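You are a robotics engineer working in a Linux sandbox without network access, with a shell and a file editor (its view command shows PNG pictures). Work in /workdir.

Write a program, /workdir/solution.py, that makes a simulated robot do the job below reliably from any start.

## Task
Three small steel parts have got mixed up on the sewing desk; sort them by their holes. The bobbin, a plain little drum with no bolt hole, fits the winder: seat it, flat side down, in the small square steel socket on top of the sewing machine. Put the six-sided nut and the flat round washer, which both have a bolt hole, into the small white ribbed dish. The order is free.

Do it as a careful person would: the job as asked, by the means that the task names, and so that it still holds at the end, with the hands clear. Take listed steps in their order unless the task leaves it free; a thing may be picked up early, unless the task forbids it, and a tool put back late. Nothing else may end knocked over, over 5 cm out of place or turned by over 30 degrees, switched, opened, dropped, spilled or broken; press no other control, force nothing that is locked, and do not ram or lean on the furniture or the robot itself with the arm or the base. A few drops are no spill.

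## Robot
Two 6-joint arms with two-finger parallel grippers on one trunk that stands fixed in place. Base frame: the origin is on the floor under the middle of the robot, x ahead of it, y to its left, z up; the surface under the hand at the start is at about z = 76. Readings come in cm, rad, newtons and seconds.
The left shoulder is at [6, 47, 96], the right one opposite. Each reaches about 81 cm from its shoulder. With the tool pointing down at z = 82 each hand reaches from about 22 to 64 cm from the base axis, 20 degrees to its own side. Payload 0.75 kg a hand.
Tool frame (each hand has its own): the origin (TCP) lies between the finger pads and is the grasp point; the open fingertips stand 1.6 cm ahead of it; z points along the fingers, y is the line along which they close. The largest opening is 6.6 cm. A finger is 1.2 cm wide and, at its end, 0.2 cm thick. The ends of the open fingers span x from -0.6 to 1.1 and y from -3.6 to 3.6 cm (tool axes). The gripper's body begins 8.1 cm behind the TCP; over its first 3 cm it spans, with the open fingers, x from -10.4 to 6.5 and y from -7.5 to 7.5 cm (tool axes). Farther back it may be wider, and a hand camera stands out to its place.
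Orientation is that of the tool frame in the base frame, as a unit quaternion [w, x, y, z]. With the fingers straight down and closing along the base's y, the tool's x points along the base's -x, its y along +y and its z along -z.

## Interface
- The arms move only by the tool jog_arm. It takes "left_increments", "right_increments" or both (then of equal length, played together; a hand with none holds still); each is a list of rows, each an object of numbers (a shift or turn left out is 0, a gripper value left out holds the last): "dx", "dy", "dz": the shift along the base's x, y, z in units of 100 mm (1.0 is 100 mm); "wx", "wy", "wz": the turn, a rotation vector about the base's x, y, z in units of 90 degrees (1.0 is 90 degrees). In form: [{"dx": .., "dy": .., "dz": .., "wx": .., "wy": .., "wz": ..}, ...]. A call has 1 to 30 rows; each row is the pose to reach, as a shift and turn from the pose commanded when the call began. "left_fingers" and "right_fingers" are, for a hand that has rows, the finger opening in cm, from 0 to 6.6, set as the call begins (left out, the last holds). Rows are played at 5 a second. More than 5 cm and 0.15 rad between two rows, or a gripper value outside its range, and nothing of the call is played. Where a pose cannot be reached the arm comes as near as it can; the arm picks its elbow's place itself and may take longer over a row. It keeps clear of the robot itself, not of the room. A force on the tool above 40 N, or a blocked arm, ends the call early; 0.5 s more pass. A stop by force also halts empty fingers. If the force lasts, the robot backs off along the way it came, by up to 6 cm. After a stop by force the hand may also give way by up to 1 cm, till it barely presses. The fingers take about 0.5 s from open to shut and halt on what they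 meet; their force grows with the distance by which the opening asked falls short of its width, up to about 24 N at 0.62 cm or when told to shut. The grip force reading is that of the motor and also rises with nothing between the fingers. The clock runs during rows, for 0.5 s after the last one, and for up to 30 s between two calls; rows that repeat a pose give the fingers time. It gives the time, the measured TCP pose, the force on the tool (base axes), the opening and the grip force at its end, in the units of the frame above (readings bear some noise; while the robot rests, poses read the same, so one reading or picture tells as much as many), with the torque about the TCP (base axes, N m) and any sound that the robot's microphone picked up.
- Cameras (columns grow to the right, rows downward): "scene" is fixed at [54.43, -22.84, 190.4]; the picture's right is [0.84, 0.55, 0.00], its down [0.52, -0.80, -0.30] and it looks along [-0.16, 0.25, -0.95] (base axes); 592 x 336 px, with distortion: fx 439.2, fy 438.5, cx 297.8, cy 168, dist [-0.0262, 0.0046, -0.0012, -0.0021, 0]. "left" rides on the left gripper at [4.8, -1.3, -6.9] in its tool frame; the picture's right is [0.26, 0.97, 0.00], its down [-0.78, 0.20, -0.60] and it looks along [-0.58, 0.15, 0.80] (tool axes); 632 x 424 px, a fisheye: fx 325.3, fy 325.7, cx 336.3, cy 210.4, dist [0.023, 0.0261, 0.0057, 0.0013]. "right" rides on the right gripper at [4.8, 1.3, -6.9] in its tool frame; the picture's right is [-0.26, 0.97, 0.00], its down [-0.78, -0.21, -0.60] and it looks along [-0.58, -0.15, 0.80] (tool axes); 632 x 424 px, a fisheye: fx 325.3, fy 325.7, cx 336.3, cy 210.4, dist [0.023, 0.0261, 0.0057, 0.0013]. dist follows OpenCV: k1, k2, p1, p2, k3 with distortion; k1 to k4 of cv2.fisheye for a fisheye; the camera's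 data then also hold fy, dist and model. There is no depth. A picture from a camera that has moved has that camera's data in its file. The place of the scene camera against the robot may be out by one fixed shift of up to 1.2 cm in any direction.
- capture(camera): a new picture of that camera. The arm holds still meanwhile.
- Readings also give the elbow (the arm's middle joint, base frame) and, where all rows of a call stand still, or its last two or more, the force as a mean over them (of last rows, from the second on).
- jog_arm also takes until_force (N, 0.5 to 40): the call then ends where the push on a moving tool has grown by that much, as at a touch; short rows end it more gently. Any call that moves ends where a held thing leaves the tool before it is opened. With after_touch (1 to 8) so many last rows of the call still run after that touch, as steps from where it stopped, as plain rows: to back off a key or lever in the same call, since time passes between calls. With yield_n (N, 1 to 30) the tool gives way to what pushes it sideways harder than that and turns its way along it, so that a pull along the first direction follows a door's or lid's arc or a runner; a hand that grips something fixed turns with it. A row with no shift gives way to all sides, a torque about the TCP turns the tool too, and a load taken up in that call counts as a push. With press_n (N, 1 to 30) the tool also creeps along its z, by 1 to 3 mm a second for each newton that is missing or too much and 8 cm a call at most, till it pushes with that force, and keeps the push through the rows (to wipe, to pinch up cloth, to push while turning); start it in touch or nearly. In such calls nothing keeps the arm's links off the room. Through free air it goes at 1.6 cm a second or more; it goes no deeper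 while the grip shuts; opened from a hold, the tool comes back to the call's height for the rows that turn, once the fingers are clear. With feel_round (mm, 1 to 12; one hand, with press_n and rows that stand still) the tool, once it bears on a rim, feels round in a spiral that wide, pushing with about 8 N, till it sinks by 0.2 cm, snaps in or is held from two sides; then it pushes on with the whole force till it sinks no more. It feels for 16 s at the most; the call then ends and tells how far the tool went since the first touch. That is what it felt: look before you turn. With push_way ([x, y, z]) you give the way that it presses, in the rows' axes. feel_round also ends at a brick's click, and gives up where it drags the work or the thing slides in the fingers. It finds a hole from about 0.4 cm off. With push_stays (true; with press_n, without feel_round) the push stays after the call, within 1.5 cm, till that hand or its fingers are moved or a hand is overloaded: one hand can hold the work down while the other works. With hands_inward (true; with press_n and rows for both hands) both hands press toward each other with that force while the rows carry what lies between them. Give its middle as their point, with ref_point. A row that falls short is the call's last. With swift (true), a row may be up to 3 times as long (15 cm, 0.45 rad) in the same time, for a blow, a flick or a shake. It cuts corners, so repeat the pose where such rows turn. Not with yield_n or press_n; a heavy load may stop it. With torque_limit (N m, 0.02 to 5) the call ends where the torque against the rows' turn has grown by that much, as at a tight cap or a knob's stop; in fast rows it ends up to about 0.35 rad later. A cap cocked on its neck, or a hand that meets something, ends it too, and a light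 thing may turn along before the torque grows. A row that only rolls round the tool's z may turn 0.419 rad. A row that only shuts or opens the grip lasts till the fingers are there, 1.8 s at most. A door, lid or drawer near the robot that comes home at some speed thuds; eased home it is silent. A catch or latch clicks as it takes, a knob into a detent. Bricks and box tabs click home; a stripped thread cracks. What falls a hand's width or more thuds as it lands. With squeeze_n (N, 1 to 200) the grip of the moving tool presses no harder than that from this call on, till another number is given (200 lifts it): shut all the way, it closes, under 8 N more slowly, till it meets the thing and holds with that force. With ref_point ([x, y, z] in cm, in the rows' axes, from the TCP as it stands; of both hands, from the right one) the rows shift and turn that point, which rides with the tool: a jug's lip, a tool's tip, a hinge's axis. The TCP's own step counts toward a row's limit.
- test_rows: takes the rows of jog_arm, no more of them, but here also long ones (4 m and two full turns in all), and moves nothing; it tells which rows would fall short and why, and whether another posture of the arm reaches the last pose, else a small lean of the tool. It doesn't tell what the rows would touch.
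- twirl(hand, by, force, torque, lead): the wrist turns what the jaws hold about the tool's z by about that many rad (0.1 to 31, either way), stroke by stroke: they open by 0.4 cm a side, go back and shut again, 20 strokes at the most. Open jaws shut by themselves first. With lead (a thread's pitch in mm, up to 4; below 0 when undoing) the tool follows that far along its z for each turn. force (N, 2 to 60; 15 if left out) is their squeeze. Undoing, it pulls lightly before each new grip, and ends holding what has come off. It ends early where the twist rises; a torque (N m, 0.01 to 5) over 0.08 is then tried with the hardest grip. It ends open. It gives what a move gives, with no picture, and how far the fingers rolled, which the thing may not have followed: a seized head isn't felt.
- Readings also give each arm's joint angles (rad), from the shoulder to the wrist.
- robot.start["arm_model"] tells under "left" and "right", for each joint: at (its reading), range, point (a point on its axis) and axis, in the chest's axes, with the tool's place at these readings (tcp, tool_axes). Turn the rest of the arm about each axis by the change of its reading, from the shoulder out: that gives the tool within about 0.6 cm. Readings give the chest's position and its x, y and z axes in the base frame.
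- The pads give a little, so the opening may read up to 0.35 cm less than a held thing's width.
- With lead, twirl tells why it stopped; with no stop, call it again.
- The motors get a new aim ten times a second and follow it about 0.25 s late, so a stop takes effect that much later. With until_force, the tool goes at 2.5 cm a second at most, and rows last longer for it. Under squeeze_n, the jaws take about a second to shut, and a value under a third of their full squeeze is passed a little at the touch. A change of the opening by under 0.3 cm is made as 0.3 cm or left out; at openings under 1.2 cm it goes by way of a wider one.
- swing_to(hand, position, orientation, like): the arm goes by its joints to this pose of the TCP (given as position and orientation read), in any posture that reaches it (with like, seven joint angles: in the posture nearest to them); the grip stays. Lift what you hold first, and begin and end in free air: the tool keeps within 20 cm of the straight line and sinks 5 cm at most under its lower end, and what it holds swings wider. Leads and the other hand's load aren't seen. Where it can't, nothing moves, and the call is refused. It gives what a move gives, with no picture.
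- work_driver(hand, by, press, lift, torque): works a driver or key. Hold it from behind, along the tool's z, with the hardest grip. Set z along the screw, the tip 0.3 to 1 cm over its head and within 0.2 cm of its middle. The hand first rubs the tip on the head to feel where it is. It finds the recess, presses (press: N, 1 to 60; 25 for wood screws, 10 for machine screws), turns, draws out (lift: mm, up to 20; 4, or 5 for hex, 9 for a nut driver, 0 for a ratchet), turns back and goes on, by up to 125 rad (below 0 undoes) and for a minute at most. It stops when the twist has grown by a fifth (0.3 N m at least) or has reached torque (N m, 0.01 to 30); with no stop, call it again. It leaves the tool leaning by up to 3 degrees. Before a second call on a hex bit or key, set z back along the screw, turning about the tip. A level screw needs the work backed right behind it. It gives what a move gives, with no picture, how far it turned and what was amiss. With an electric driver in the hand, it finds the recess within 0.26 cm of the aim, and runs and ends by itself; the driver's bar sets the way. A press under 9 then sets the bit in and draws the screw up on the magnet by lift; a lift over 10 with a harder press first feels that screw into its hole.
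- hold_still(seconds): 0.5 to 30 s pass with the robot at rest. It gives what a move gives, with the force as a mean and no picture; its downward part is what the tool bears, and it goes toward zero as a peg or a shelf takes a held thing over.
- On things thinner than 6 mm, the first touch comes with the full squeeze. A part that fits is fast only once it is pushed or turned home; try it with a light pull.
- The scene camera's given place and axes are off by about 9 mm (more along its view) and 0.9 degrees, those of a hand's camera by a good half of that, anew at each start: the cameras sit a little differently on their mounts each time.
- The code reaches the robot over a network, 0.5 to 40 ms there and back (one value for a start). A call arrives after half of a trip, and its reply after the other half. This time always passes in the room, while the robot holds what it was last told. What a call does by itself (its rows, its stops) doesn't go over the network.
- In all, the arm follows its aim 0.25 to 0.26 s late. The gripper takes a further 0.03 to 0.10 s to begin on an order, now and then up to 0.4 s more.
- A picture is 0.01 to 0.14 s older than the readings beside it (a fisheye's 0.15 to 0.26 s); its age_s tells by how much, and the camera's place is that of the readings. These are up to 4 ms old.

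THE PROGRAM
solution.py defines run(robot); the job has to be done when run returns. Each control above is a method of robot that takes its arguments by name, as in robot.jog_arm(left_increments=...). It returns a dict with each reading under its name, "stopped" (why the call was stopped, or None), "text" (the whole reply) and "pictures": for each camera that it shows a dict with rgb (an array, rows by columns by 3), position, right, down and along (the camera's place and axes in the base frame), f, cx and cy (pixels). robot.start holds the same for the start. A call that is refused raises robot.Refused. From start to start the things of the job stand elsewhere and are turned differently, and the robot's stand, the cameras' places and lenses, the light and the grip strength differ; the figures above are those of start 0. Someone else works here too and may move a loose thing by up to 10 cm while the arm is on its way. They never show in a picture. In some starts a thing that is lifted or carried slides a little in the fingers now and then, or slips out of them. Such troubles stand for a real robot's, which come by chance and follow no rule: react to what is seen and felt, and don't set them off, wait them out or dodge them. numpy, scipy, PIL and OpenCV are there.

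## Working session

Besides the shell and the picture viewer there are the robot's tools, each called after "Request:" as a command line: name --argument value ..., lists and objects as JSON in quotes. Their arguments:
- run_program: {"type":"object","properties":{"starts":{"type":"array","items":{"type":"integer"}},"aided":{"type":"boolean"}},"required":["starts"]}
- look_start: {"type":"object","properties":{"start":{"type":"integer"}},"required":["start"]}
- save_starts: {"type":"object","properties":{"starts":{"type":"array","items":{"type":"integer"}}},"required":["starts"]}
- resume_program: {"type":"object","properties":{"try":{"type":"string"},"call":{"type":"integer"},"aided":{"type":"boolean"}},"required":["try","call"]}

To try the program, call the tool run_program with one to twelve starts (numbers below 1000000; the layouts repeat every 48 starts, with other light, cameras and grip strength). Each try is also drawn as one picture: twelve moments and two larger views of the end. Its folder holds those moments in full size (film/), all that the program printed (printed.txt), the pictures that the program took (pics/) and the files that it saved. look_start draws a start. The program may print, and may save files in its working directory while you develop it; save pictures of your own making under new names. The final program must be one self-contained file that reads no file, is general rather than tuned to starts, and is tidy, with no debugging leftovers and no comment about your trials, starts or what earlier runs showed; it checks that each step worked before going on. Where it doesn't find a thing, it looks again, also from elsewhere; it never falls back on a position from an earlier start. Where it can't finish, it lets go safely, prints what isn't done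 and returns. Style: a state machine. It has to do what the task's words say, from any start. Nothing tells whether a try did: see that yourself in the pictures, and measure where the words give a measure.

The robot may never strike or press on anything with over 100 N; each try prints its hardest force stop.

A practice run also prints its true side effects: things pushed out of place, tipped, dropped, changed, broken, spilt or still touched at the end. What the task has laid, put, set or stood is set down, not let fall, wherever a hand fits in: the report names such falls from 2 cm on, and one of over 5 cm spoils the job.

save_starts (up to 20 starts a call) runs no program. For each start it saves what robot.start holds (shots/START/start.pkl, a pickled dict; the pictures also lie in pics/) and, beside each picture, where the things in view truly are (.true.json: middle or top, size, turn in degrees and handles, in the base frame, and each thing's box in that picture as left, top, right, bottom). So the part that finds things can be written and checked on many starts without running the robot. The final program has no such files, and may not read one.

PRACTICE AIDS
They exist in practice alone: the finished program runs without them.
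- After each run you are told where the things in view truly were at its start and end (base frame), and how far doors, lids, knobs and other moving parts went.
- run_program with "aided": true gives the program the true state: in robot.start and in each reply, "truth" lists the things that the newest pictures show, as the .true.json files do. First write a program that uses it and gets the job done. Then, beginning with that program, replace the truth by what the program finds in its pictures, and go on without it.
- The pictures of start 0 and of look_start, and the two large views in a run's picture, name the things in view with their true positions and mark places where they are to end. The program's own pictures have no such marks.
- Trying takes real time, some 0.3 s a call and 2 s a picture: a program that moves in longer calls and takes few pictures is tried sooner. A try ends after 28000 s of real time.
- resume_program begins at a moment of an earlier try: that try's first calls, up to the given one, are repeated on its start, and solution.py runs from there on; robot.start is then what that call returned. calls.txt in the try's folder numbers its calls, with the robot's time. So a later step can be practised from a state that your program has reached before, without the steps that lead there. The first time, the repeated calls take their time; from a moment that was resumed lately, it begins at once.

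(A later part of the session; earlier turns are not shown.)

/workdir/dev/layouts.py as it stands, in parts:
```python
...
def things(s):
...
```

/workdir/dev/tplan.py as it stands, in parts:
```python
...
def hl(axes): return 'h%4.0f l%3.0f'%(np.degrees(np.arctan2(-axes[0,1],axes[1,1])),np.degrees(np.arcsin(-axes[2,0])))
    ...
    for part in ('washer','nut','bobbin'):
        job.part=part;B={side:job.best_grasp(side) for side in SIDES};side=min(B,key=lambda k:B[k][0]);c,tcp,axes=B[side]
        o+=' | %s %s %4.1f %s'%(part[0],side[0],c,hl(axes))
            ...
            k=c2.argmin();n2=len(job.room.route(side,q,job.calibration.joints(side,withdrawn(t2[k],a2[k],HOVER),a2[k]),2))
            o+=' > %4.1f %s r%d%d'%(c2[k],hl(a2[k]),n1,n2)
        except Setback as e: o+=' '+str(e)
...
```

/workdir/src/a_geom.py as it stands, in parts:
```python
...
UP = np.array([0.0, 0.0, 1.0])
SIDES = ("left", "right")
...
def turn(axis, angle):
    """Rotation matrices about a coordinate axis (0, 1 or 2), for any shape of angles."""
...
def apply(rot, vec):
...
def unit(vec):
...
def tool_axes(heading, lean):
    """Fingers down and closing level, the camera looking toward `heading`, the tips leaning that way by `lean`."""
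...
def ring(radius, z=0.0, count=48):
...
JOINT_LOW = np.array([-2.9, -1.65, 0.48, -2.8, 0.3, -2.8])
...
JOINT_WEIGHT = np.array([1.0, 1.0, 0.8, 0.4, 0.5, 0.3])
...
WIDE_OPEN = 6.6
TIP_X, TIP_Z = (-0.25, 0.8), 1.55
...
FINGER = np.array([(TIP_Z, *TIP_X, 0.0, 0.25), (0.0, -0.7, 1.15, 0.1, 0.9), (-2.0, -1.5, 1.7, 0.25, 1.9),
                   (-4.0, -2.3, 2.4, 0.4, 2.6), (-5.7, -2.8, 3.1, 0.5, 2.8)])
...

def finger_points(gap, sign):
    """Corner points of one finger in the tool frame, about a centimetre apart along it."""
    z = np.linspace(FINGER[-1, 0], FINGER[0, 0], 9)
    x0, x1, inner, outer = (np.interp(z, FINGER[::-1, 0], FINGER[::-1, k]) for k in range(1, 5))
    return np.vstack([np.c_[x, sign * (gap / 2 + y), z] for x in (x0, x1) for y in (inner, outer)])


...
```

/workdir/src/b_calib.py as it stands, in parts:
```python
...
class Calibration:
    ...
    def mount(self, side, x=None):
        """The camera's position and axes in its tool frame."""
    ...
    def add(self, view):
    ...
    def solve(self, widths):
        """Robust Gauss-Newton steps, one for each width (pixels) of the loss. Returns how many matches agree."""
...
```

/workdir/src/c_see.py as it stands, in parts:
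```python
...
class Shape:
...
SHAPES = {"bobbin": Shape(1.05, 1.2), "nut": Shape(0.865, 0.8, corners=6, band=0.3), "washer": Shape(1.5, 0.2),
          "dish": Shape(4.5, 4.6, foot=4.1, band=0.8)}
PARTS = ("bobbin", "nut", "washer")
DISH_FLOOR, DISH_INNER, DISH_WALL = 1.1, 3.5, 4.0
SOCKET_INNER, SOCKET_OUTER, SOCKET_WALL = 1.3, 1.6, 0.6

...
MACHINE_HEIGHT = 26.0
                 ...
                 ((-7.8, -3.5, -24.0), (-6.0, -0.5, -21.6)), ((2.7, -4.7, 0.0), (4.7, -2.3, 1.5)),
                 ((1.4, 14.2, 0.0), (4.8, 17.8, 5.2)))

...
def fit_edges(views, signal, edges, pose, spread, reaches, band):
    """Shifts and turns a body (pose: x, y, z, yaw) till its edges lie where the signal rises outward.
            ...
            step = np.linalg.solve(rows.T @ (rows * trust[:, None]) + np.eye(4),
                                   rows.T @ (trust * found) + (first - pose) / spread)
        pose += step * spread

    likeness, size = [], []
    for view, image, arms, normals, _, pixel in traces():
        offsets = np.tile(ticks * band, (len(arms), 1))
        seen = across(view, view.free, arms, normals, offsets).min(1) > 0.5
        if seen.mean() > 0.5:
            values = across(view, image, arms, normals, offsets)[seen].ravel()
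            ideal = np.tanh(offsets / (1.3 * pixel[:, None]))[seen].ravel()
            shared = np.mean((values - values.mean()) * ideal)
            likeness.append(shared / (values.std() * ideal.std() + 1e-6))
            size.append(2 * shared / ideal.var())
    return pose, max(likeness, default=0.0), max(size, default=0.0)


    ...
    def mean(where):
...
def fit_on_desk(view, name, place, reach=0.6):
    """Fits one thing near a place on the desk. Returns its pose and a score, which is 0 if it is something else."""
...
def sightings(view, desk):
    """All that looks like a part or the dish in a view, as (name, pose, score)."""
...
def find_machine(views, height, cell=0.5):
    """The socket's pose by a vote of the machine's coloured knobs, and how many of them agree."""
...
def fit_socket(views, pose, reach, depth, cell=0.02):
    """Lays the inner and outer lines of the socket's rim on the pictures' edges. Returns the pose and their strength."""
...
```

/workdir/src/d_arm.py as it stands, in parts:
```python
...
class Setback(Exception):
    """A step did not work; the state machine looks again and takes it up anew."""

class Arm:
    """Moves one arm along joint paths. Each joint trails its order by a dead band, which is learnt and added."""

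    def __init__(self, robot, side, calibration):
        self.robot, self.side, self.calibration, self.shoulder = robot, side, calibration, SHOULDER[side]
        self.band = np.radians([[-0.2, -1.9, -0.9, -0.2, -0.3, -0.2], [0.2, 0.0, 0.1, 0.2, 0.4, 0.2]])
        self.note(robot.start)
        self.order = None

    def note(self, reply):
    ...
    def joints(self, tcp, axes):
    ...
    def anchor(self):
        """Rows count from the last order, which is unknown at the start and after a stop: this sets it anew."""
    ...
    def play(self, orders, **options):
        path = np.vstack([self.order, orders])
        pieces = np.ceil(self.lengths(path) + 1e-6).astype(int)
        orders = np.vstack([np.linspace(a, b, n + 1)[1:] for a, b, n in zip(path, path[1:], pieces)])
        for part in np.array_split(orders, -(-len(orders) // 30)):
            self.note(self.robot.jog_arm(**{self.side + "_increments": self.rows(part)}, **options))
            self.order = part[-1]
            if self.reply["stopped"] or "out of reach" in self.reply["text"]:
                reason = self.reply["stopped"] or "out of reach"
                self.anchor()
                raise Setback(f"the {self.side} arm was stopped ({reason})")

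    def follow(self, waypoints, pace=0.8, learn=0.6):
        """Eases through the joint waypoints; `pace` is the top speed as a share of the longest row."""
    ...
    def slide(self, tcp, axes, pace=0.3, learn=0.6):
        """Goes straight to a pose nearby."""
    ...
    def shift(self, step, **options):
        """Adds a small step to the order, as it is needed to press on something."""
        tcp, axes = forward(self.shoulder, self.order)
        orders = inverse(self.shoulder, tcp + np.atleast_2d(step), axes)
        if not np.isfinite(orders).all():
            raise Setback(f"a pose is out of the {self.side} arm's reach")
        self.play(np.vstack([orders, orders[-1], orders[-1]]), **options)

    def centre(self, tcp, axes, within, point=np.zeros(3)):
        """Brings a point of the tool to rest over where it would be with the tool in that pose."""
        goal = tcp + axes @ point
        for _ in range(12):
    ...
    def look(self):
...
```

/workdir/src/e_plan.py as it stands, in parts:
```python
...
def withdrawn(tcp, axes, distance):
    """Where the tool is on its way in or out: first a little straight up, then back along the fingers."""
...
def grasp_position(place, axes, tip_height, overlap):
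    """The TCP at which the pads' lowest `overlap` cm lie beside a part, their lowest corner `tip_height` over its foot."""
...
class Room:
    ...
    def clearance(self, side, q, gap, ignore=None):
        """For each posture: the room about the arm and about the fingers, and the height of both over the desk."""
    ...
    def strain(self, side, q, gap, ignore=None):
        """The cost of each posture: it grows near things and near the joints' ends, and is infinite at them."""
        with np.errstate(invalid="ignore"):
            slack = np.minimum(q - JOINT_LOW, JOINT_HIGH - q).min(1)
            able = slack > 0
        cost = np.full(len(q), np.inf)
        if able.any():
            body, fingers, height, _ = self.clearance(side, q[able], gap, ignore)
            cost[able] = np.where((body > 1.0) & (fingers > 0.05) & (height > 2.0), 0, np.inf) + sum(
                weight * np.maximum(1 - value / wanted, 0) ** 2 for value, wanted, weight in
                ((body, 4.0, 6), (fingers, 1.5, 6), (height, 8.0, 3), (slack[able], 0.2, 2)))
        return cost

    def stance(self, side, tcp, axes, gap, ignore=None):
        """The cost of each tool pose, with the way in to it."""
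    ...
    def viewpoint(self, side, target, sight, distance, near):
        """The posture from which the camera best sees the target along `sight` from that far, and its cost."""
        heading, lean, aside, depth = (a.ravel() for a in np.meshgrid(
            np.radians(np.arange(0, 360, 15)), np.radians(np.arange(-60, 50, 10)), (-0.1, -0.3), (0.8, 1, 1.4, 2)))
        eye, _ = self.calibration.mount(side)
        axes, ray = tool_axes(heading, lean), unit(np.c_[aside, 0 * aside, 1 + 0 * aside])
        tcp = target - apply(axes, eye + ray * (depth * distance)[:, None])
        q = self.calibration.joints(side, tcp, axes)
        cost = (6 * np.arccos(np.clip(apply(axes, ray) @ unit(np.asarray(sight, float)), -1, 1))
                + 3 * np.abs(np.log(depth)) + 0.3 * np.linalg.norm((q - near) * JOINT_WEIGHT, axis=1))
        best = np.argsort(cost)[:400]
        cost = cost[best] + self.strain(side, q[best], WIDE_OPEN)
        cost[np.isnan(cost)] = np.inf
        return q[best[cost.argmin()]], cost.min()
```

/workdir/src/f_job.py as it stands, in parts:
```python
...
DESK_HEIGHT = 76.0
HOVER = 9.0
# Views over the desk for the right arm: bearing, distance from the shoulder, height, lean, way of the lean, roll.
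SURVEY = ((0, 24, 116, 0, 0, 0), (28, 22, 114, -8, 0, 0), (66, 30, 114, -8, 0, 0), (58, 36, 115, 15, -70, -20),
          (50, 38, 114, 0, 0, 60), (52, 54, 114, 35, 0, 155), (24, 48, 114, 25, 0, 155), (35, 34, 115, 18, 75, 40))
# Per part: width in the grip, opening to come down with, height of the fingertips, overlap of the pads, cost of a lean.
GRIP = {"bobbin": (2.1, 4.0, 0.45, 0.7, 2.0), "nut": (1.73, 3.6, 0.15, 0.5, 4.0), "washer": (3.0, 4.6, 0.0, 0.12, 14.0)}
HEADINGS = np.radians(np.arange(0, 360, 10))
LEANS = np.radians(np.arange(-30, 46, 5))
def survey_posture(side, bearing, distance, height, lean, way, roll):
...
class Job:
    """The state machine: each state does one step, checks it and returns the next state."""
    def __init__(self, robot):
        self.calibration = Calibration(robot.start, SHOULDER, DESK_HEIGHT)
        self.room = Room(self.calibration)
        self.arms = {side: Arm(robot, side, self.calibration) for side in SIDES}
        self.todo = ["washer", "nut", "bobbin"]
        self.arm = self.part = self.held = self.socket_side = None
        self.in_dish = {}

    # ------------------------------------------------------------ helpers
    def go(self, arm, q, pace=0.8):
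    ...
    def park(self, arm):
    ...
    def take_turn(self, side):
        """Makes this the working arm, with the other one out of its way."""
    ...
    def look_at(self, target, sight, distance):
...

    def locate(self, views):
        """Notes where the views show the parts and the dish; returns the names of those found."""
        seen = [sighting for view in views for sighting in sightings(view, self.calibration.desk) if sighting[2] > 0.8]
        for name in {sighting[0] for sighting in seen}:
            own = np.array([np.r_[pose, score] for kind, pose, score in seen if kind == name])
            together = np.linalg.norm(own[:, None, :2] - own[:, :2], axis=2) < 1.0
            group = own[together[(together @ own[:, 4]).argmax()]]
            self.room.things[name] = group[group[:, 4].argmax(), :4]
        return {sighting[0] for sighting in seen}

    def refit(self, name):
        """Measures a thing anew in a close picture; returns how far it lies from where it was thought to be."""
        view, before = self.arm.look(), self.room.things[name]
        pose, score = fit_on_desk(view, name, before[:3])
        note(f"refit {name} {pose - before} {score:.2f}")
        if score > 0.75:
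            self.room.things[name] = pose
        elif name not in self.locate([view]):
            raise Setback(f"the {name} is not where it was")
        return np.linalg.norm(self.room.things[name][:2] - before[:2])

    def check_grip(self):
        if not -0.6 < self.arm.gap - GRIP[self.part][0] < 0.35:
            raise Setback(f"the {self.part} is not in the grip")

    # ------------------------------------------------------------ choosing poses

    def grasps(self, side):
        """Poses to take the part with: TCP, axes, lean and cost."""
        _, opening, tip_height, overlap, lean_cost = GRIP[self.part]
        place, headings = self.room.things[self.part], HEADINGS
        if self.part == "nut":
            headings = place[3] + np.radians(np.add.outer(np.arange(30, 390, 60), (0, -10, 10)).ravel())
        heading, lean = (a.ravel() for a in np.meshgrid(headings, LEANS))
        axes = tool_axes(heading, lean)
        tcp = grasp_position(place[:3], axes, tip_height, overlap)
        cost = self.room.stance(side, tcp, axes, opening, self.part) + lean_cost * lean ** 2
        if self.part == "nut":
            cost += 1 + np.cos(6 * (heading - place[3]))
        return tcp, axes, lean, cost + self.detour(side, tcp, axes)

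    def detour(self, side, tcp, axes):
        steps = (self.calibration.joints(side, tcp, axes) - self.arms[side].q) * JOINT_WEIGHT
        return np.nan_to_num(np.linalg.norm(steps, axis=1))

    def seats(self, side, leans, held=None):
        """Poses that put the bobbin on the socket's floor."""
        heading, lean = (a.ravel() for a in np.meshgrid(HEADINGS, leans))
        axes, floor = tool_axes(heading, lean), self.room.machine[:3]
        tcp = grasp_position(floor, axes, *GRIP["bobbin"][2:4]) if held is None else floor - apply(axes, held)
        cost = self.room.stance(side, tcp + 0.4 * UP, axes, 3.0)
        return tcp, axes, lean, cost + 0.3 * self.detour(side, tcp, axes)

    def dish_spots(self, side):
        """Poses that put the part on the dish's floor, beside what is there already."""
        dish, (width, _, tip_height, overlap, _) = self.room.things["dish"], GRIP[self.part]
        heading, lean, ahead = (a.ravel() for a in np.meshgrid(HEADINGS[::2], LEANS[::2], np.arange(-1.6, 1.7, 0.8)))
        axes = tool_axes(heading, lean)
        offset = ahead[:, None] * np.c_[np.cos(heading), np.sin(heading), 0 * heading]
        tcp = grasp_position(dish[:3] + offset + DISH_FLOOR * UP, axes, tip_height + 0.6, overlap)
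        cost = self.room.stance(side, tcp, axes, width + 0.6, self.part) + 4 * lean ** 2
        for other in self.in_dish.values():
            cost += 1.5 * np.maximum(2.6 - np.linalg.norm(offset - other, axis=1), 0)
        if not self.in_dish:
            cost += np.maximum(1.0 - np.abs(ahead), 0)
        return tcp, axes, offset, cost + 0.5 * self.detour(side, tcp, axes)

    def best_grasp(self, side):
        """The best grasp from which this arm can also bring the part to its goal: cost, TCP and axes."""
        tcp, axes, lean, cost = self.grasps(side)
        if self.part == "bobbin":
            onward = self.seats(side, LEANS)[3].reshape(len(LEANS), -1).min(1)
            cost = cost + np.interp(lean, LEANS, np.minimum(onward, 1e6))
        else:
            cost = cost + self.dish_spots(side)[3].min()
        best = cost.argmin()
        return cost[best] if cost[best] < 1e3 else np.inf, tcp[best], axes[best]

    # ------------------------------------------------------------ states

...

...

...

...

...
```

View /workdir/pics/m0.png

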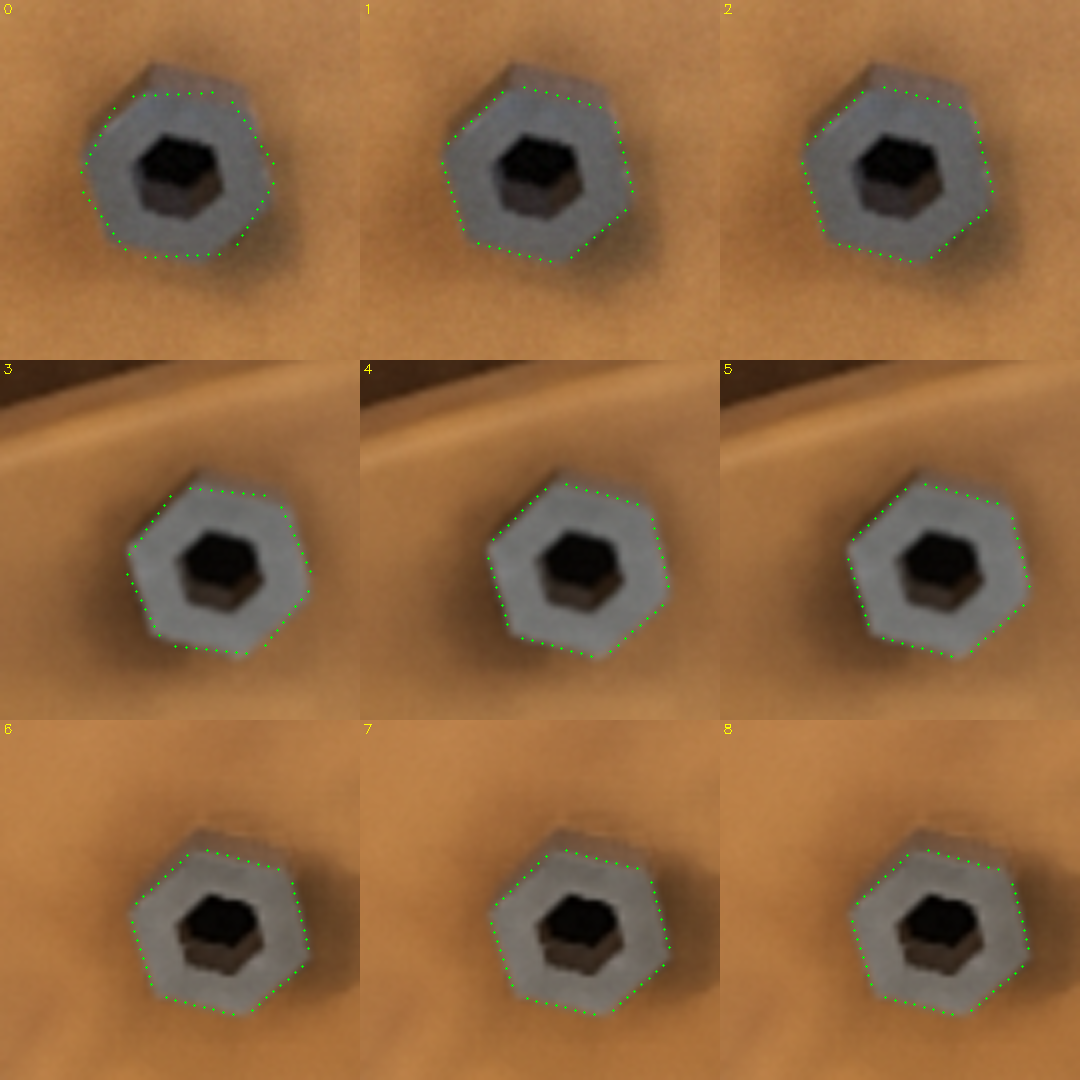

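```bash
cd /workdir; python - <<'E'
def sub(f,a,b):
    s=open(f).read();assert s.count(a)==1,(f,a,s.count(a));open(f,'w').write(s.replace(a,b))
sub('src/a_geom.py','''def finger_points(gap, sign):
    """Corner points of one finger in the tool frame, about a centimetre apart along it."""
    z = np.linspace(FINGER[-1, 0], FINGER[0, 0], 9)
    x0, x1, inner, outer = (np.interp(z, FINGER[::-1, 0], FINGER[::-1, k]) for k in range(1, 5))
    return np.vstack([np.c_[x, sign * (gap / 2 + y), z] for x in (x0, x1) for y in (inner, outer)])
''','''def finger_section(z):
    return (np.interp(z, FINGER[::-1, 0], FINGER[::-1, k]) for k in range(1, 5))


def finger_points(gap, sign):
    """Corner points of one finger in the tool frame, about a centimetre apart along it."""
    z = np.linspace(FINGER[-1, 0], FINGER[0, 0], 9)
    x0, x1, inner, outer = finger_section(z)
    return np.vstack([np.c_[x, sign * (gap / 2 + y), z] for x in (x0, x1) for y in (inner, outer)])


def finger_distance(points, gap):
    """About how far points in the tool frame lie from the fingers."""
    x, y, z = np.moveaxis(points, -1, 0)
    x0, x1, inner, outer = finger_section(z)
    return np.max([x0 - x, x - x1, inner + gap / 2 - np.abs(y), np.abs(y) - gap / 2 - outer, z - TIP_Z], 0)
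''')
sub('src/c_see.py','DISH_FLOOR, DISH_INNER, DISH_WALL = 1.1, 3.5, 4.0','DISH_FLOOR, DISH_WALL = 0.8, 4.0')
sub('src/c_see.py','SOCKET_INNER, SOCKET_OUTER, SOCKET_WALL = 1.3, 1.6, 0.6','SOCKET_INNER, SOCKET_OUTER, SOCKET_WALL = 1.25, 1.55, 0.6')
sub('src/c_see.py','''((1.4, 14.2, 0.0), (4.8, 17.8, 5.2)))''','''((1.4, 14.2, 0.0), (4.8, 17.8, 5.2)), ((-0.25, 1.1, 1.45), (-0.15, 28.0, 1.55)))
# A taut thread ends just over the socket's edge.
THREAD = np.linspace((-0.2, 1.1, 1.5), (-0.2, 6.1, 1.5), 26)''')
sub('src/c_see.py','if seen.mean() > 0.5:','if seen.mean() > 0.7:')
sub('src/e_plan.py','''(height, 8.0, 3), (slack[able], 0.2, 2)))''','''(height, 8.0, 3), (slack[able], 0.2, 2),
                 (q[able, 2] - JOINT_LOW[2], 0.65, 10)))''')
sub('src/e_plan.py','''(body > 1.0) & (fingers > 0.05) & (height > 2.0)''','''(body > 1.0) & (fingers > 0.05) & (height > 1.8)''')
sub('src/e_plan.py','''(-0.1, -0.3), (0.8, 1, 1.4, 2)))
        eye, _ = self.calibration.mount(side)
        axes, ray = tool_axes(heading, lean), unit(np.c_[aside, 0 * aside, 1 + 0 * aside])
''','''asides, (0.8, 1, 1.4, 2)))
        eye, _ = self.calibration.mount(side)
        axes, ray = tool_axes(heading, lean), unit(np.c_[aside, np.full(len(aside), -eye[1] / 9), np.ones(len(aside))])
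''')
sub('src/e_plan.py','''        heading, lean, aside, depth =''','''        asides = (-0.2, -0.35, -0.6) if distance < 18 else (-0.25, -0.4)
        heading, lean, aside, depth =''')
sub('src/e_plan.py','best = np.argsort(cost)[:400]','best = np.argsort(cost)[:600]')
sub('src/d_arm.py','''class Arm:
''','''class Stop(Setback):
    """The robot ended a move early."""


class Arm:
''')
sub('src/d_arm.py','raise Setback(f"the {self.side} arm was stopped ({reason})")','raise Stop(f"the {self.side} arm was stopped ({reason})")')
sub('src/d_arm.py','''        self.play(np.vstack([orders, orders[-1], orders[-1]]), **options)
''','''        try:
            self.play(np.vstack([orders, orders[-1], orders[-1]]), **options)
        except Stop as stop:
            note(f"shift {stop}")
''')
s=open('src/f_job.py').read()
head=s[:s.index('    # ------------------------------------------------------------ choosing poses')]
head=head.replace('"bobbin": (2.1, 4.0, 0.45, 0.7, 2.0), "nut": (1.73,','"bobbin": (2.1, 4.0, 0.5, 0.7, 2.0), "nut": (1.9,')
head=head.replace('''        self.arm = self.part = self.held = self.socket_side = None
        self.in_dish = {}
''','''        self.tries = dict.fromkeys(self.todo, 0)
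        self.arm, self.part, self.goal = self.arms["right"], None, None
        self.axes = self.held = self.lean = self.socket_side = None
        self.in_dish, self.last_seen = {}, {}
''').replace('HOVER = 9.0\n','HOVER = 9.0\nMOST_TRIES = 8\n')
head=head[:head.index('    def locate(')]+'''    def locate(self, views):
        """Notes where the views show the loose parts and the dish; returns the names of those found."""
        wanted = {"dish", *self.todo} - {self.part if self.held is not None else None}
        seen = [(name, np.r_[pose, score]) for view in views
                for name, pose, score in sightings(view, self.calibration.desk) if score > 0.8 and name in wanted]
        found = {name for name, _ in seen}
        for name in found:
            own = np.array([fit for kind, fit in seen if kind == name])
            together = np.linalg.norm(own[:, None, :2] - own[:, :2], axis=2) < 1.0
            group = own[together[(together @ own[:, 4]).argmax()]]
            self.room.things[name] = group[group[:, 4].argmax(), :4]
        return found

    def refit(self, name, view):
        """Measures a thing anew in a close view; returns how far it lies from where it was thought to be."""
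        before = self.room.things[name]
        pose, score = fit_on_desk(view, name, before[:3])
        note(f"refit {name} {pose - before} {score:.2f}")
        if score > 0.72:
            self.room.things[name] = pose
        elif name not in self.locate([view]):
            self.lose(name, before[:3])
            raise Setback(f"the {name} is not where it was")
        return np.linalg.norm(self.room.things[name][:2] - before[:2])

    def lose(self, name, place):
        self.room.things.pop(name, None)
        self.last_seen[name] = np.r_[place[:2], self.calibration.desk]

    def gripping(self):
        return -0.6 < self.arm.gap - GRIP[self.part][0] < 0.35

    def check_grip(self):
        if not self.gripping():
            self.held = None
            self.lose(self.part, self.arm.pose[0])
            raise Setback(f"the {self.part} is not in the grip")

    def withdraw(self, distance=HOVER):
        tcp, axes = self.arm.pose
        self.arm.slide(withdrawn(tcp, axes, 1.2), axes, learn=0)
        self.arm.slide(withdrawn(tcp, axes, distance), axes, 0.5)

    def release(self):
        self.check_grip()
        self.arm.fingers(GRIP[self.part][0] + 0.7)
        self.held = None
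        self.arm.look()  # dev
        self.withdraw()
        self.arm.fingers(WIDE_OPEN)

'''
body='''    # ------------------------------------------------------------ choosing poses

    def detour(self, side, tcp, axes):
        steps = (self.calibration.joints(side, tcp, axes) - self.arms[side].q) * JOINT_WEIGHT
        return np.nan_to_num(np.linalg.norm(steps, axis=1))

    def grasps(self, side):
        """Poses to take the part with: TCP, axes, lean and cost."""
        _, opening, tip_height, overlap, lean_cost = GRIP[self.part]
        place, headings = self.room.things[self.part], HEADINGS
        if self.part == "nut":
            headings = place[3] + np.radians(np.add.outer(np.arange(30, 390, 60), (0, -10, 10)).ravel())
        heading, lean = (a.ravel() for a in np.meshgrid(headings, LEANS))
        axes = tool_axes(heading, lean)
        tcp = grasp_position(place[:3], axes, tip_height, overlap)
        cost = self.room.stance(side, tcp, axes, opening, self.part) + lean_cost * lean ** 2
        if self.part == "nut":
            cost += 1 + np.cos(6 * (heading - place[3]))
        return tcp, axes, lean, cost + self.detour(side, tcp, axes)

    def seats(self, side, leans, held=None):
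        """Poses that put the bobbin on the socket's floor, with the fingers on either side of the thread."""
        socket = self.room.machine
        heading, lean = (a.ravel() for a in np.meshgrid(socket[3] + np.radians(np.arange(0, 360, 5)), leans))
        axes = tool_axes(heading, lean)
        tcp = grasp_position(socket[:3], axes, *GRIP["bobbin"][2:4]) if held is None else socket[:3] - apply(axes, held)
        room = finger_distance((socket[:3] + THREAD @ turn(2, socket[3]).T - tcp[:, None]) @ axes, 2.1).min(1)
        cost = np.where(room > 0.25, 5 * np.maximum(1 - room, 0) ** 2, np.inf)
        able = np.isfinite(cost)
        cost[able] += self.room.stance(side, tcp[able] + 1.3 * UP, axes[able], 2.8)
        return tcp, axes, lean, cost + 0.3 * self.detour(side, tcp, axes)

    def dish_spots(self, side):
        """Poses that put the part on the dish's floor, beside what is there already."""
        dish, (width, _, tip_height, overlap, _) = self.room.things["dish"], GRIP[self.part]
        heading, lean, ahead = (a.ravel() for a in np.meshgrid(HEADINGS[::2], LEANS[::2], np.arange(-1.8, 1.9, 0.9)))
        axes = tool_axes(heading, lean)
        offset = ahead[:, None] * np.c_[np.cos(heading), np.sin(heading), 0 * heading]
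        tcp = grasp_position(dish[:3] + offset + DISH_FLOOR * UP, axes, tip_height + 0.7, overlap)
        cost = self.room.stance(side, tcp, axes, width + 0.7, self.part) + 3 * lean ** 2
        for other in self.in_dish.values():
            cost += 2 * np.maximum(2.6 - np.linalg.norm(offset - other, axis=1), 0)
        if not self.in_dish:
            cost += 2 * np.maximum(0.9 - np.abs(ahead), 0)
        return tcp, axes, offset, cost + 0.5 * self.detour(side, tcp, axes)

    def best_grasp(self, side, goal):
        """The best grasp from which this arm can also bring the part to that goal: cost, TCP and axes."""
        tcp, axes, lean, cost = self.grasps(side)
        if goal == "socket":
            onward = self.seats(side, LEANS)[3].reshape(len(LEANS), -1).min(1)
            cost = cost + onward[np.searchsorted(LEANS, lean)]
        elif goal == "dish":
            cost = cost + self.dish_spots(side)[3].min()
        best = cost.argmin()
        return cost[best], tcp[best], axes[best]

    # ------------------------------------------------------------ states

    def survey(self):
        for arm in self.arms.values():
            arm.anchor()
        for side, arm in self.arms.items():
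            for station in SURVEY:
                arm.follow([survey_posture(side, *station)])
                self.calibration.add(arm.look())
            arm.follow([survey_posture(side, *SURVEY[0])])
        agreed = self.calibration.solve(np.r_[np.geomspace(30, 0.7, 16), [0.7] * 3])
        self.room.machine, votes = find_machine(self.calibration.views, self.calibration.desk + MACHINE_HEIGHT)
        found = self.locate(self.calibration.views)
        note(f"agreed {agreed} votes {votes:.1f} machine {self.room.machine} {found}")
        note(None, x=self.calibration.x, machine=self.room.machine, things=dict(self.room.things))
        return self.choose

    def choose(self):
        left = [part for part in self.todo if self.tries[part] < MOST_TRIES]
        if not left:
            return self.finish
        self.part = left[0]
        self.tries[self.part] += 1
        self.goal = "socket" if self.part == "bobbin" else "dish"
        if self.missing():
            return self.search
        costs = {side: self.best_grasp(side, self.goal)[0] for side in SIDES}
        note(f"{self.part} {np.array(list(costs.values()))}")
        side = min(costs, key=costs.get)
        if not np.isfinite(costs[side]):
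            raise Setback(f"no arm reaches the {self.part}")
        self.take_turn(side)
        return self.inspect if self.goal == "socket" and self.socket_side != side else self.approach

    def missing(self):
        return ({self.part, self.goal} & set(SHAPES)) - set(self.room.things)

    def search(self):
        name = min(self.missing())
        if name in self.last_seen:
            for distance, sight in ((28, -UP), (40, -UP)):
                if name in self.locate([self.look_at(self.last_seen[name], sight, distance)]):
                    return self.carry if self.held is not None else self.choose
        for side in SIDES:
            self.take_turn(side)
            for station in SURVEY:
                self.go(self.arm, survey_posture(side, *station))
                if name in self.locate([self.arm.look()]):
                    return self.choose
        self.tries[self.part] = MOST_TRIES
        return self.choose

    def inspect(self):
        socket = self.room.machine
        way = unit((socket[:3] - self.arm.shoulder) * [1, 1, 0])
        views = [self.look_at(socket[:3], sight, 14) for sight in
                 (turn(2, 0.8) @ way - 1.2 * UP, turn(2, -0.8) @ way - 1.2 * UP, -UP)]
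        pose, _ = fit_socket(views, socket, 1.0, 0.1)
        pose, strength = fit_socket(views, pose, 0.3, 0.1)
        note(f"socket {pose - socket} {strength:.2f}", socket=pose)
        self.room.machine, self.socket_side = pose, self.arm.side
        return self.approach

    def approach(self):
        arm, views = self.arm, []
        if self.goal == "socket":
            views.append(self.look_at(self.room.things[self.part][:3], -UP, 17))
            if self.refit(self.part, views[-1]) > 3:
                return self.choose
        arm.fingers(GRIP[self.part][1])
        for distance in (HOVER, 4.0):
            cost, tcp, self.axes = self.best_grasp(arm.side, self.goal)
            if not np.isfinite(cost):
                return self.choose
            self.go(arm, arm.joints(withdrawn(tcp, self.axes, distance), self.axes), 0.8 if distance == HOVER else 0.4)
            views.append(arm.look())
            if self.refit(self.part, views[-1]) > 1.0:
                return self.choose
        if self.goal == "socket":
            shape, before = SHAPES[self.part], self.room.things[self.part]
            self.room.things[self.part] = fit_edges(views, "warmth", shape.silhouette, before, (1, 1, 0.1, 1e-3),
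                                                    (0.4, 0.2, 0.15), shape.band)[0]
            note(f"joint fit {self.room.things[self.part] - before}", place=self.room.things[self.part])
        return self.grasp

    def grasp(self):
        arm, axes, place = self.arm, self.axes, self.room.things[self.part]
        _, _, tip_height, overlap, _ = GRIP[self.part]
        tcp = grasp_position(place[:3], axes, tip_height, overlap)
        arm.slide(tcp + 1.2 * UP, axes)
        self.lower(tcp, self.part == "washer")
        note(f"down {arm.pose[0] - tcp} lean {np.degrees(np.arcsin(-axes[2, 0])):.0f}")
        arm.fingers(0)
        note(f"gap {arm.gap} {arm.pose[0] - tcp}")
        arm.look()  # dev
        self.check_grip()
        here, facing = arm.pose
        self.held = (place[:3] - here) @ facing * [1, 0, 1]
        self.lean = np.arcsin(-facing[2, 0])
        note(None, held=self.held)
        del self.room.things[self.part]
        self.withdraw()
        return self.carry

    def lower(self, tcp, touch):
        """Brings the TCP down to a place in short steps; with `touch` on till it rests on what is there."""
        arm, unanswered = self.arm, 0.0
        for _ in range(20):
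            miss = tcp - arm.pose[0]
            aside = np.linalg.norm(miss[:2])
            if aside < 0.2 and (unanswered > 0.45 or miss[2] > -0.12 and not touch):
                return
            step = np.clip(-miss[2] - (0.6 if aside > 0.15 else 0), 0.3 * (touch and aside < 0.15), 0.5)
            step *= unanswered < 0.6
            arm.shift(np.r_[0.8 * miss[:2], -step])
            unanswered = max(unanswered + step - (tcp - arm.pose[0] - miss)[2], 0) * (miss[2] > -0.5)
            note(f"  lower {step:.2f} {arm.pose[0] - tcp} {unanswered:.2f}")

    def carry(self):
        self.arm.look()  # dev
        self.check_grip()
        return {"socket": self.seat, "dish": self.deliver}[self.goal]

    def deliver(self):
        arm = self.arm
        for distance in (HOVER + 3, 6.0):
            tcp, axes, offset, cost = self.dish_spots(arm.side)
            best = cost.argmin()
            tcp, axes, offset = tcp[best], axes[best], offset[best]
            self.go(arm, arm.joints(withdrawn(tcp, axes, distance), axes), 0.6)
            self.check_grip()
            before = self.room.things["dish"]
            if self.refit("dish", arm.look()) > 1.0:
                return self.deliver
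        tcp = tcp + self.room.things["dish"][:3] - before[:3]
        note(f"dish {offset} cost {cost[best]:.1f} lean {np.degrees(np.arcsin(-axes[2, 0])):.0f}")
        arm.slide(withdrawn(tcp, axes, 1.2), axes)
        arm.slide(tcp, axes)
        note(f"at {arm.pose[0] - tcp}")
        self.release()
        self.look_at(self.room.things["dish"][:3] + DISH_FLOOR * UP, -UP, 20)
        self.in_dish[self.part] = offset
        self.todo.remove(self.part)
        return self.choose

    def seat(self):
        arm, socket = self.arm, self.room.machine
        tcp, axes, _, cost = self.seats(arm.side, [self.lean], self.held)
        tcp, axes = tcp[cost.argmin()], axes[cost.argmin()]
        away = turn(2, socket[3]) @ [0, -1, 0]
        self.go(arm, arm.joints(withdrawn(tcp + 1.3 * UP, axes, HOVER), axes), 0.6)
        arm.look()
        self.check_grip()
        arm.slide(withdrawn(tcp + 1.3 * UP + 0.3 * away, axes, 3), axes)
        arm.look()
        arm.slide(tcp + 2.2 * UP + 0.3 * away, axes)
        note(f"seat q {np.degrees(arm.q)} lean {np.degrees(self.lean):.0f}")
        feelers = np.vstack([np.zeros(3), ring(0.2, count=4), ring(0.35, count=8)])
        unanswered, blocked = 0.0, 0
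        for _ in range(50):
            self.check_grip()
            here, facing = arm.pose
            offset = here + facing @ self.held - socket[:3]
            note(f"  insert {offset} {unanswered:.2f} {blocked} F{np.linalg.norm(arm.reply[arm.side + '_force']):.0f}")
            height = offset[2]
            if height < 0.33:
                break
            aim = away * (0.3 if height > 1.35 else 0.07) + turn(2, socket[3]) @ feelers[blocked // 2 % len(feelers)]
            miss = (aim - offset)[:2]
            aside = np.linalg.norm(miss)
            step = np.clip(height - (0.1 if aside < 0.1 or height < 0.5 else 0.85 if aside < 0.25 else 1.8), 0, 0.4)
            step *= unanswered < 0.6
            arm.shift(np.r_[0.8 * miss, -step])
            unanswered = max(unanswered + step - (here - arm.pose[0])[2], 0) * (height < 1.0 or blocked > 0)
            blocked += unanswered > 0.55 and aside < 0.12
        else:
            arm.look()  # dev
            raise Setback("the bobbin does not go into the socket")
        arm.look()  # dev
        self.release()
        self.look_at(socket[:3], -UP, 14)
        self.todo.remove(self.part)
        return self.choose

    def recover(self):
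        arm = self.arm
        _, fingers, _, height = self.room.clearance(arm.side, arm.q[None], arm.gap)[:, 0]
        if self.held is None and arm.gap < 3:
            arm.fingers(3)
        if min(fingers, height) < 3:
            self.withdraw(6)
        if self.held is None:
            arm.fingers(WIDE_OPEN)
            return self.choose
        self.tries[self.part] += 1
        if self.tries[self.part] > MOST_TRIES:
            return None
        return self.search if self.goal == "dish" and "dish" not in self.room.things else self.carry

    def finish(self):
        for arm in self.arms.values():
            self.park(arm)


def run(robot):
    job = Job(robot)
    state = job.survey
    for _ in range(200):
        note(None, state=state.__name__)
        try:
            state = state()
        except Setback as setback:
            print("setback", str(setback)[:90])
            note(f"SETBACK {setback}")
            state = job.recover
        if not state:
            break
    print("not done", job.todo)
'''
open('src/f_job.py','w').write(head+body)
s=open('dev/tplan.py').read()
s=s.replace("job.best_grasp(side) for","job.best_grasp(side,'socket' if part=='bobbin' else 'dish') for").replace("o+=' > %4.1f %s r%d%d'%(c2[k],hl(a2[k]),n1,n2)","o+=' > %4.1f %s r%d%d q%.1f,%.1f'%(c2[k],hl(a2[k]),n1,n2,job.calibration.joints(side,tcp,axes)[2],job.calibration.joints(side,t2[k],a2[k])[2])")
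open('dev/tplan.py','w').write(s)
E
cd dev; (timeout 560 python tplan.py $(seq 0 23) > /tmp/p1.txt &  timeout 560 python tplan.py $(seq 24 47) > /tmp/p2.txt; wait); cat /tmp/p1.txt /tmp/p2.txt | sed 's/  */ /g'
```

```text
 0 | w r 10.5 h-150 l-20 > 5.5 h -80 l-10 r13 q1.3,1.2 | n r 6.0 h 89 l 15 > 4.0 h 140 l-20 r22 q1.1,1.1 | b l 5.6 h 20 l 40 > 1.7 h -75 l 40 r12 q1.8,1.0 sep 2.6 3s
 1 | w r 6.9 h 40 l -0 > 5.5 h -40 l-10 r11 q2.0,1.2 | n r 5.4 h 51 l -0 > 3.8 h 140 l-20 r11 q1.4,1.3 | b l 5.3 h-140 l 40 > 1.7 h -75 l 40 r22 q1.8,1.0 sep 2.7 3s
 2 | w r 7.0 h -0 l -5 > 5.4 h -20 l-10 r11 q1.9,1.4 | n r 7.7 h-137 l-25 > 3.8 h 140 l-20 r11 q1.3,1.5 | b l 3.4 h -30 l 30 > 0.6 h -75 l 30 r23 q1.5,1.3 sep 2.7 3s
 3 | w r 7.0 h 50 l -0 > 5.6 h-100 l-10 r11 q1.6,1.1 | n r 6.2 h 33 l -0 > 4.8 h 160 l-20 r11 q1.8,1.1 | b l 3.3 h-130 l 30 > 0.6 h -75 l 30 r22 q1.7,1.3 sep 2.1 3s
 4 | w r 6.8 h 50 l -0 > 5.4 h -20 l-10 r11 q2.0,1.3 | n r 5.5 h 122 l 5 > 3.8 h 140 l-20 r11 q1.2,1.4 | b l 3.7 h 40 l 30 > 0.6 h -75 l 30 r22 q1.2,1.3 sep 2.7 3s
 5 | w r 7.4 h 180 l 5 > 5.5 h -60 l-10 r12 q1.9,1.1 | n r 5.7 h -18 l-10 > 3.9 h 160 l-20 r13 q1.4,1.3 | b l 4.4 h-160 l 30 > 1.7 h -70 l 30 r22 q1.5,1.1 sep 2.6 3s
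 6 | w r 7.6 h 40 l -0 > 6.2 h 180 l-10 r11 q1.8,1.0 | n r 6.7 h 18 l -0 > 5.3 h-100 l-20 r11 q1.5,1.1 | b l 5.6 h-120 l 40 > 1.7 h -75 l 40 r22 q1.4,1.0 sep 1.9 2s
 7 | w r 7.8 h 30 l -0 > 6.5 h-100 l-10 r11 q2.0,0.9 | n r 7.7 h -4 l -5 > 6.1 h-160 l-20 r12 q1.6,1.2 | b l 5.7 h -30 l 40 > 1.7 h -75 l 40 r22 q1.3,1.0 sep 1.6 3s
 8 | w r 7.0 h 40 l -0 > 5.4 h -20 l-10 r22 q1.4,1.4 | n r 5.8 h-166 l-10 > 3.8 h 140 l-20 r21 q1.3,1.5 | b l 4.5 h -90 l 35 > 0.7 h -75 l 35 r22 q2.1,1.2 sep 2.7 4s
 9 | w r 7.5 h 40 l -0 > 6.2 h 180 l-10 r11 q1.9,1.0 | n r 6.9 h 18 l -5 > 5.3 h-100 l-20 r11 q1.6,1.1 | b l 5.8 h -30 l 40 > 1.7 h -75 l 40 r22 q1.2,1.0 sep 1.9 3s
10 | w r 10.1 h-100 l-15 > 6.0 h-100 l-10 r12 q1.1,1.0 | n r 6.6 h 79 l 5 > 5.0 h 160 l-20 r22 q1.3,1.0 | b l 5.3 h-120 l 40 > 1.7 h -75 l 40 r22 q2.0,1.0 sep 2.1 3s
11 | w r 6.7 h 70 l -0 > 5.4 h -20 l-10 r11 q1.7,1.4 | n r 5.5 h 27 l -5 > 3.8 h 140 l-20 r11 q1.3,1.5 | b l 5.6 h 10 l 40 > 1.7 h -75 l 40 r12 q1.8,1.0 sep 2.7 3s
12 | w r 7.3 h 70 l 5 > 5.5 h -20 l-10 r23 q1.1,1.3 | n r 6.6 h-143 l-20 > 3.8 h 140 l-20 r11 q1.1,1.4 | b l 5.7 h 50 l 40 > 1.7 h -75 l 40 r22 q1.3,1.0 sep 2.7 3s
13 | w r 7.0 h 40 l -0 > 5.6 h-120 l-10 r11 q1.3,1.1 | n r 6.7 h 72 l 5 > 5.0 h 140 l-20 r11 q1.2,1.0 | b l 8.2 h-120 l 45 > 3.9 h -60 l 45 r13 q1.8,1.0 sep 2.1 3s
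14 | w r 6.9 h 50 l -0 > 5.5 h -40 l-10 r11 q1.8,1.2 | n r 5.3 h 88 l -0 > 3.8 h 160 l-20 r11 q1.6,1.4 | b l 4.1 h -20 l 35 > 0.7 h -75 l 35 r22 q1.6,1.2 sep 2.7 3s
15 | w r 6.8 h 30 l -0 > 5.5 h -40 l-10 r11 q1.2,1.2 | n r 13.2 h 61 l 40 > 3.8 h 160 l-20 r22 q1.1,1.4 | b l 8.4 h -80 l 45 > 3.9 h -60 l 45 r12 q2.0,1.0 sep 2.7 2s
16 | w r 6.9 h 40 l -0 > 5.6 h-100 l-10 r11 q1.7,1.1 | n r 6.3 h 93 l 5 > 4.7 h 140 l-20 r11 q1.3,1.0 | b l 3.3 h 70 l 30 > 0.6 h -75 l 30 r22 q1.9,1.3 sep 2.4 3s
17 | w r 7.4 h 160 l 5 > 5.4 h -20 l-10 r12 q1.7,1.5 | n r 5.7 h-172 l 5 > 3.8 h 140 l-20 r11 q1.2,1.6 | b l 4.3 h -30 l 35 > 0.7 h -75 l 35 r22 q1.7,1.2 sep 2.7 4s
18 | w r 6.9 h 40 l -0 > 5.5 h -80 l-10 r11 q1.8,1.1 | n r 5.7 h 123 l 5 > 3.9 h 140 l-20 r11 q1.2,1.1 | b l 5.5 h -0 l 40 > 0.9 h -80 l 40 r12 q1.8,1.1 sep 2.6 3s
19 | w r 10.7 h 40 l -0 > 9.0 h-100 l-20 r12 q1.4,1.1 | n r 8.9 h 78 l -0 > 7.4 h-100 l-20 r13 q1.4,1.0 | b l 5.4 h-130 l 40 > 1.7 h -75 l 40 r22 q1.8,1.0 sep 1.8 3s
20 | w r 7.1 h -90 l -0 > 5.4 h -40 l-10 r11 q1.4,1.4 | n r 5.1 h 51 l -0 > 3.8 h 120 l-20 r11 q2.0,1.4 | b l 4.3 h-130 l 35 > 0.7 h -75 l 35 r22 q1.8,1.2 sep 2.7 3s
21 | w r 9.0 h 40 l -0 > 7.5 h 40 l 20 r11 q1.2,0.9 | n r 12.9 h 71 l 40 > 6.7 h 40 l 20 r11 q1.0,1.2 | b l 6.5 h-130 l 40 > 2.8 h -65 l 40 r12 q1.7,1.0 sep 2.7 2s
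22 | w r 7.2 h -90 l -5 > 5.4 h -20 l-10 r11 q1.2,1.4 | n r 6.6 h 43 l 20 > 3.8 h 140 l-20 r21 q1.0,1.5 | b l 5.7 h 30 l 40 > 1.7 h -75 l 40 r23 q1.7,1.0 sep 2.7 3s
23 | w r 11.6 h 40 l -0 > 10.2 h-100 l-20 r11 q1.7,0.9 | n r 11.3 h 65 l 10 > 9.1 h-100 l-30 r33 q1.1,1.1 | b l 3.3 h 50 l 30 > 0.6 h -75 l 30 r22 q1.8,1.3 sep 1.8 4s
24 | w r 9.4 h 160 l 5 > 7.4 h-100 l-10 r12 q1.9,1.2 | n r 8.1 h -42 l -5 > 6.3 h -60 l-20 r12 q1.3,1.1 | b l 4.1 h -30 l 35 > 0.7 h -75 l 35 r22 q1.5,1.2 sep 1.8 4s
25 | w r 9.6 h 50 l 5 > 7.8 h 40 l 30 r11 q1.1,1.1 | n r 12.5 h 59 l 35 > 6.7 h 40 l 20 r11 q1.0,1.1 | b l 6.4 h-100 l 40 > 2.8 h -65 l 40 r13 q2.0,1.0 sep 2.7 2s
26 | w r 7.3 h 170 l 5 > 5.4 h -20 l-10 r11 q2.1,1.4 | n r 5.2 h -27 l -0 > 3.8 h 140 l-20 r12 q1.6,1.5 | b l 4.1 h -30 l 35 > 0.7 h -75 l 35 r22 q1.4,1.2 sep 2.7 3s
27 | w r 8.8 h-150 l-15 > 5.7 h 180 l-10 r12 q1.2,1.1 | n r 6.2 h 40 l -0 > 4.9 h -80 l-20 r11 q1.8,1.1 | b l 5.6 h -90 l 40 > 1.7 h -75 l 40 r22 q1.5,1.0 sep 2.1 3s
28 | w r 6.8 h -0 l -0 > 5.4 h -40 l-10 r11 q1.5,1.2 | n r 5.8 h 111 l 10 > 3.8 h 140 l-20 r22 q1.1,1.4 | b l 5.5 h 40 l 40 > 1.7 h -75 l 40 r12 q1.8,1.0 sep 2.7 3s
29 | w r 8.0 h 40 l -0 > 6.7 h 20 l 20 r12 q1.6,1.1 | n r 7.0 h 60 l -0 > 5.4 h 20 l 10 r13 q1.3,1.0 | b l 5.6 h -0 l 40 > 1.7 h -75 l 40 r12 q1.9,1.0 sep 2.7 3s
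30 | w r 12.9 h 60 l -0 > 11.2 h-100 l-20 r22 q1.2,0.9 | n r 11.7 h -17 l-10 > 10.2 h-100 l-30 r11 q1.9,1.0 | b l 5.4 h -90 l 40 > 1.7 h -75 l 40 r22 q2.2,1.0 sep 1.8 2s
31 | w r 8.0 h 80 l 5 > 6.3 h-120 l-10 r12 q1.2,1.0 | n r 10.3 h-144 l-30 > 5.7 h 160 l-20 r11 q1.0,1.0 | b l 4.7 h -90 l 35 > 1.4 h -70 l 35 r22 q1.8,1.1 sep 1.9 3s
32 | w r 9.9 h 80 l 5 > 7.9 h-100 l-10 r23 q1.2,1.0 | n r 8.8 h 178 l 5 > 6.6 h-100 l-20 r23 q1.1,1.1 | b l 4.4 h-140 l 35 > 0.7 h -75 l 35 r22 q1.7,1.2 sep 1.8 5s
33 | w r 6.7 h 30 l -0 > 5.5 h -80 l-10 r11 q1.7,1.1 | n r 9.4 h-146 l-30 > 3.9 h 140 l-20 r11 q1.0,1.2 | b l 8.4 h -90 l 45 > 3.9 h -60 l 45 r12 q1.7,1.0 sep 2.6 2s
34 | w r 6.9 h 40 l -0 > 5.4 h -20 l-10 r11 q1.9,1.3 | n r 5.5 h 36 l -0 > 3.8 h 140 l-20 r11 q1.3,1.4 | b l 3.4 h -20 l 30 > 0.6 h -75 l 30 r22 q1.7,1.3 sep 2.7 3s
35 | w r 7.2 h 40 l -0 > 5.5 h-100 l-10 r11 q1.3,1.2 | n r 5.8 h 41 l -0 > 4.3 h 140 l-20 r11 q1.6,1.1 | b l 4.7 h -20 l 35 > 1.4 h -70 l 35 r22 q1.5,1.1 sep 2.4 3s
36 | w r 9.3 h 40 l -0 > 7.9 h 20 l 30 r11 q1.4,1.2 | n r 8.3 h 96 l 5 > 6.7 h-100 l-20 r12 q1.3,0.9 | b l 5.2 h 180 l-30 > 1.2 h 110 l-30 r23 q2.0,1.3 sep 1.8 3s
37 | w r 8.7 h 50 l -0 > 7.4 h-100 l-10 r11 q1.4,1.1 | n r 8.6 h 179 l 10 > 6.5 h-100 l-20 r13 q1.2,1.3 | b l 4.6 h 10 l 35 > 0.7 h -75 l 35 r22 q1.6,1.2 sep 1.8 3s
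38 | w r 7.4 h -0 l -0 > 5.5 h -60 l-10 r11 q1.2,1.1 | n r 9.8 h 44 l 30 > 4.0 h 160 l-20 r11 q1.0,1.2 | b l 3.8 h-130 l 35 > 0.7 h -75 l 35 r22 q1.9,1.2 sep 2.6 3s
39 | w r 7.5 h 30 l -0 > 6.3 h 180 l-10 r11 q1.9,1.0 | n r 7.2 h 89 l 5 > 5.6 h-100 l-20 r11 q1.4,1.0 | b l 8.2 h-130 l 45 > 3.9 h -60 l 45 r22 q1.8,1.0 sep 1.9 3s
40 | w r 6.6 h 50 l -0 > 5.3 h -0 l-10 r23 q2.5,2.4 | n r 7.4 h 149 l-25 > 4.2 h-120 l-20 r22 q2.1,2.6 | b r 2.5 h 130 l-20 > 0.3 h-125 l-20 r22 q2.2,1.5 sep 2.4 5s
41 | w r 7.0 h 70 l -0 > 5.4 h -40 l-10 r22 q1.2,1.3 | n r 6.1 h -56 l-15 > 3.8 h 140 l-20 r12 q1.1,1.4 | b l 6.4 h 20 l 40 > 1.7 h -75 l 40 r22 q1.1,1.0 sep 2.7 3s
42 | w r 9.2 h 40 l -0 > 7.8 h 40 l 30 r11 q1.4,1.1 | n r 8.5 h 58 l 5 > 6.7 h 40 l 20 r12 q1.1,1.1 | b l 10.1 h -10 l 45 > 3.9 h -60 l 45 r22 q1.8,1.0 sep 2.7 2s
43 | w r 6.9 h 10 l -0 > 5.5 h -60 l-10 r11 q1.5,1.2 | n r 6.9 h 61 l 20 > 3.8 h 140 l-20 r22 q1.1,1.2 | b l 5.6 h -10 l 40 > 1.7 h -75 l 40 r22 q1.9,1.0 sep 2.7 3s
44 | w r 7.0 h 40 l -0 > 5.5 h -60 l-10 r11 q1.7,1.2 | n r 5.2 h 39 l -0 > 3.8 h 140 l-20 r11 q1.7,1.3 | b l 5.6 h 30 l 40 > 1.7 h -75 l 40 r22 q1.6,1.0 sep 2.7 3s
45 | w r 7.7 h 40 l -0 > 6.4 h 20 l 20 r11 q2.1,1.1 | n r 6.4 h 43 l -0 > 4.9 h 20 l 10 r12 q1.4,1.1 | b l 5.4 h-120 l 40 > 1.7 h -75 l 40 r22 q1.7,1.0 sep 2.7 3s
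46 | w r 10.1 h-150 l -5 > 8.0 h-100 l-10 r12 q1.1,1.0 | n r 7.7 h 75 l -0 > 6.3 h-100 l-20 r11 q1.7,1.1 | b l 3.1 h-130 l 30 > 0.6 h -75 l 30 r22 q2.1,1.3 sep 1.8 3s
47 | w r 7.1 h 40 l -0 > 5.5 h-100 l-10 r11 q1.6,1.1 | n r 5.8 h 47 l -0 > 4.5 h 140 l-20 r11 q1.6,1.1 | b l 5.4 h-120 l 40 > 1.7 h -75 l 40 r23 q1.7,1.0 sep 2.4 4s
```

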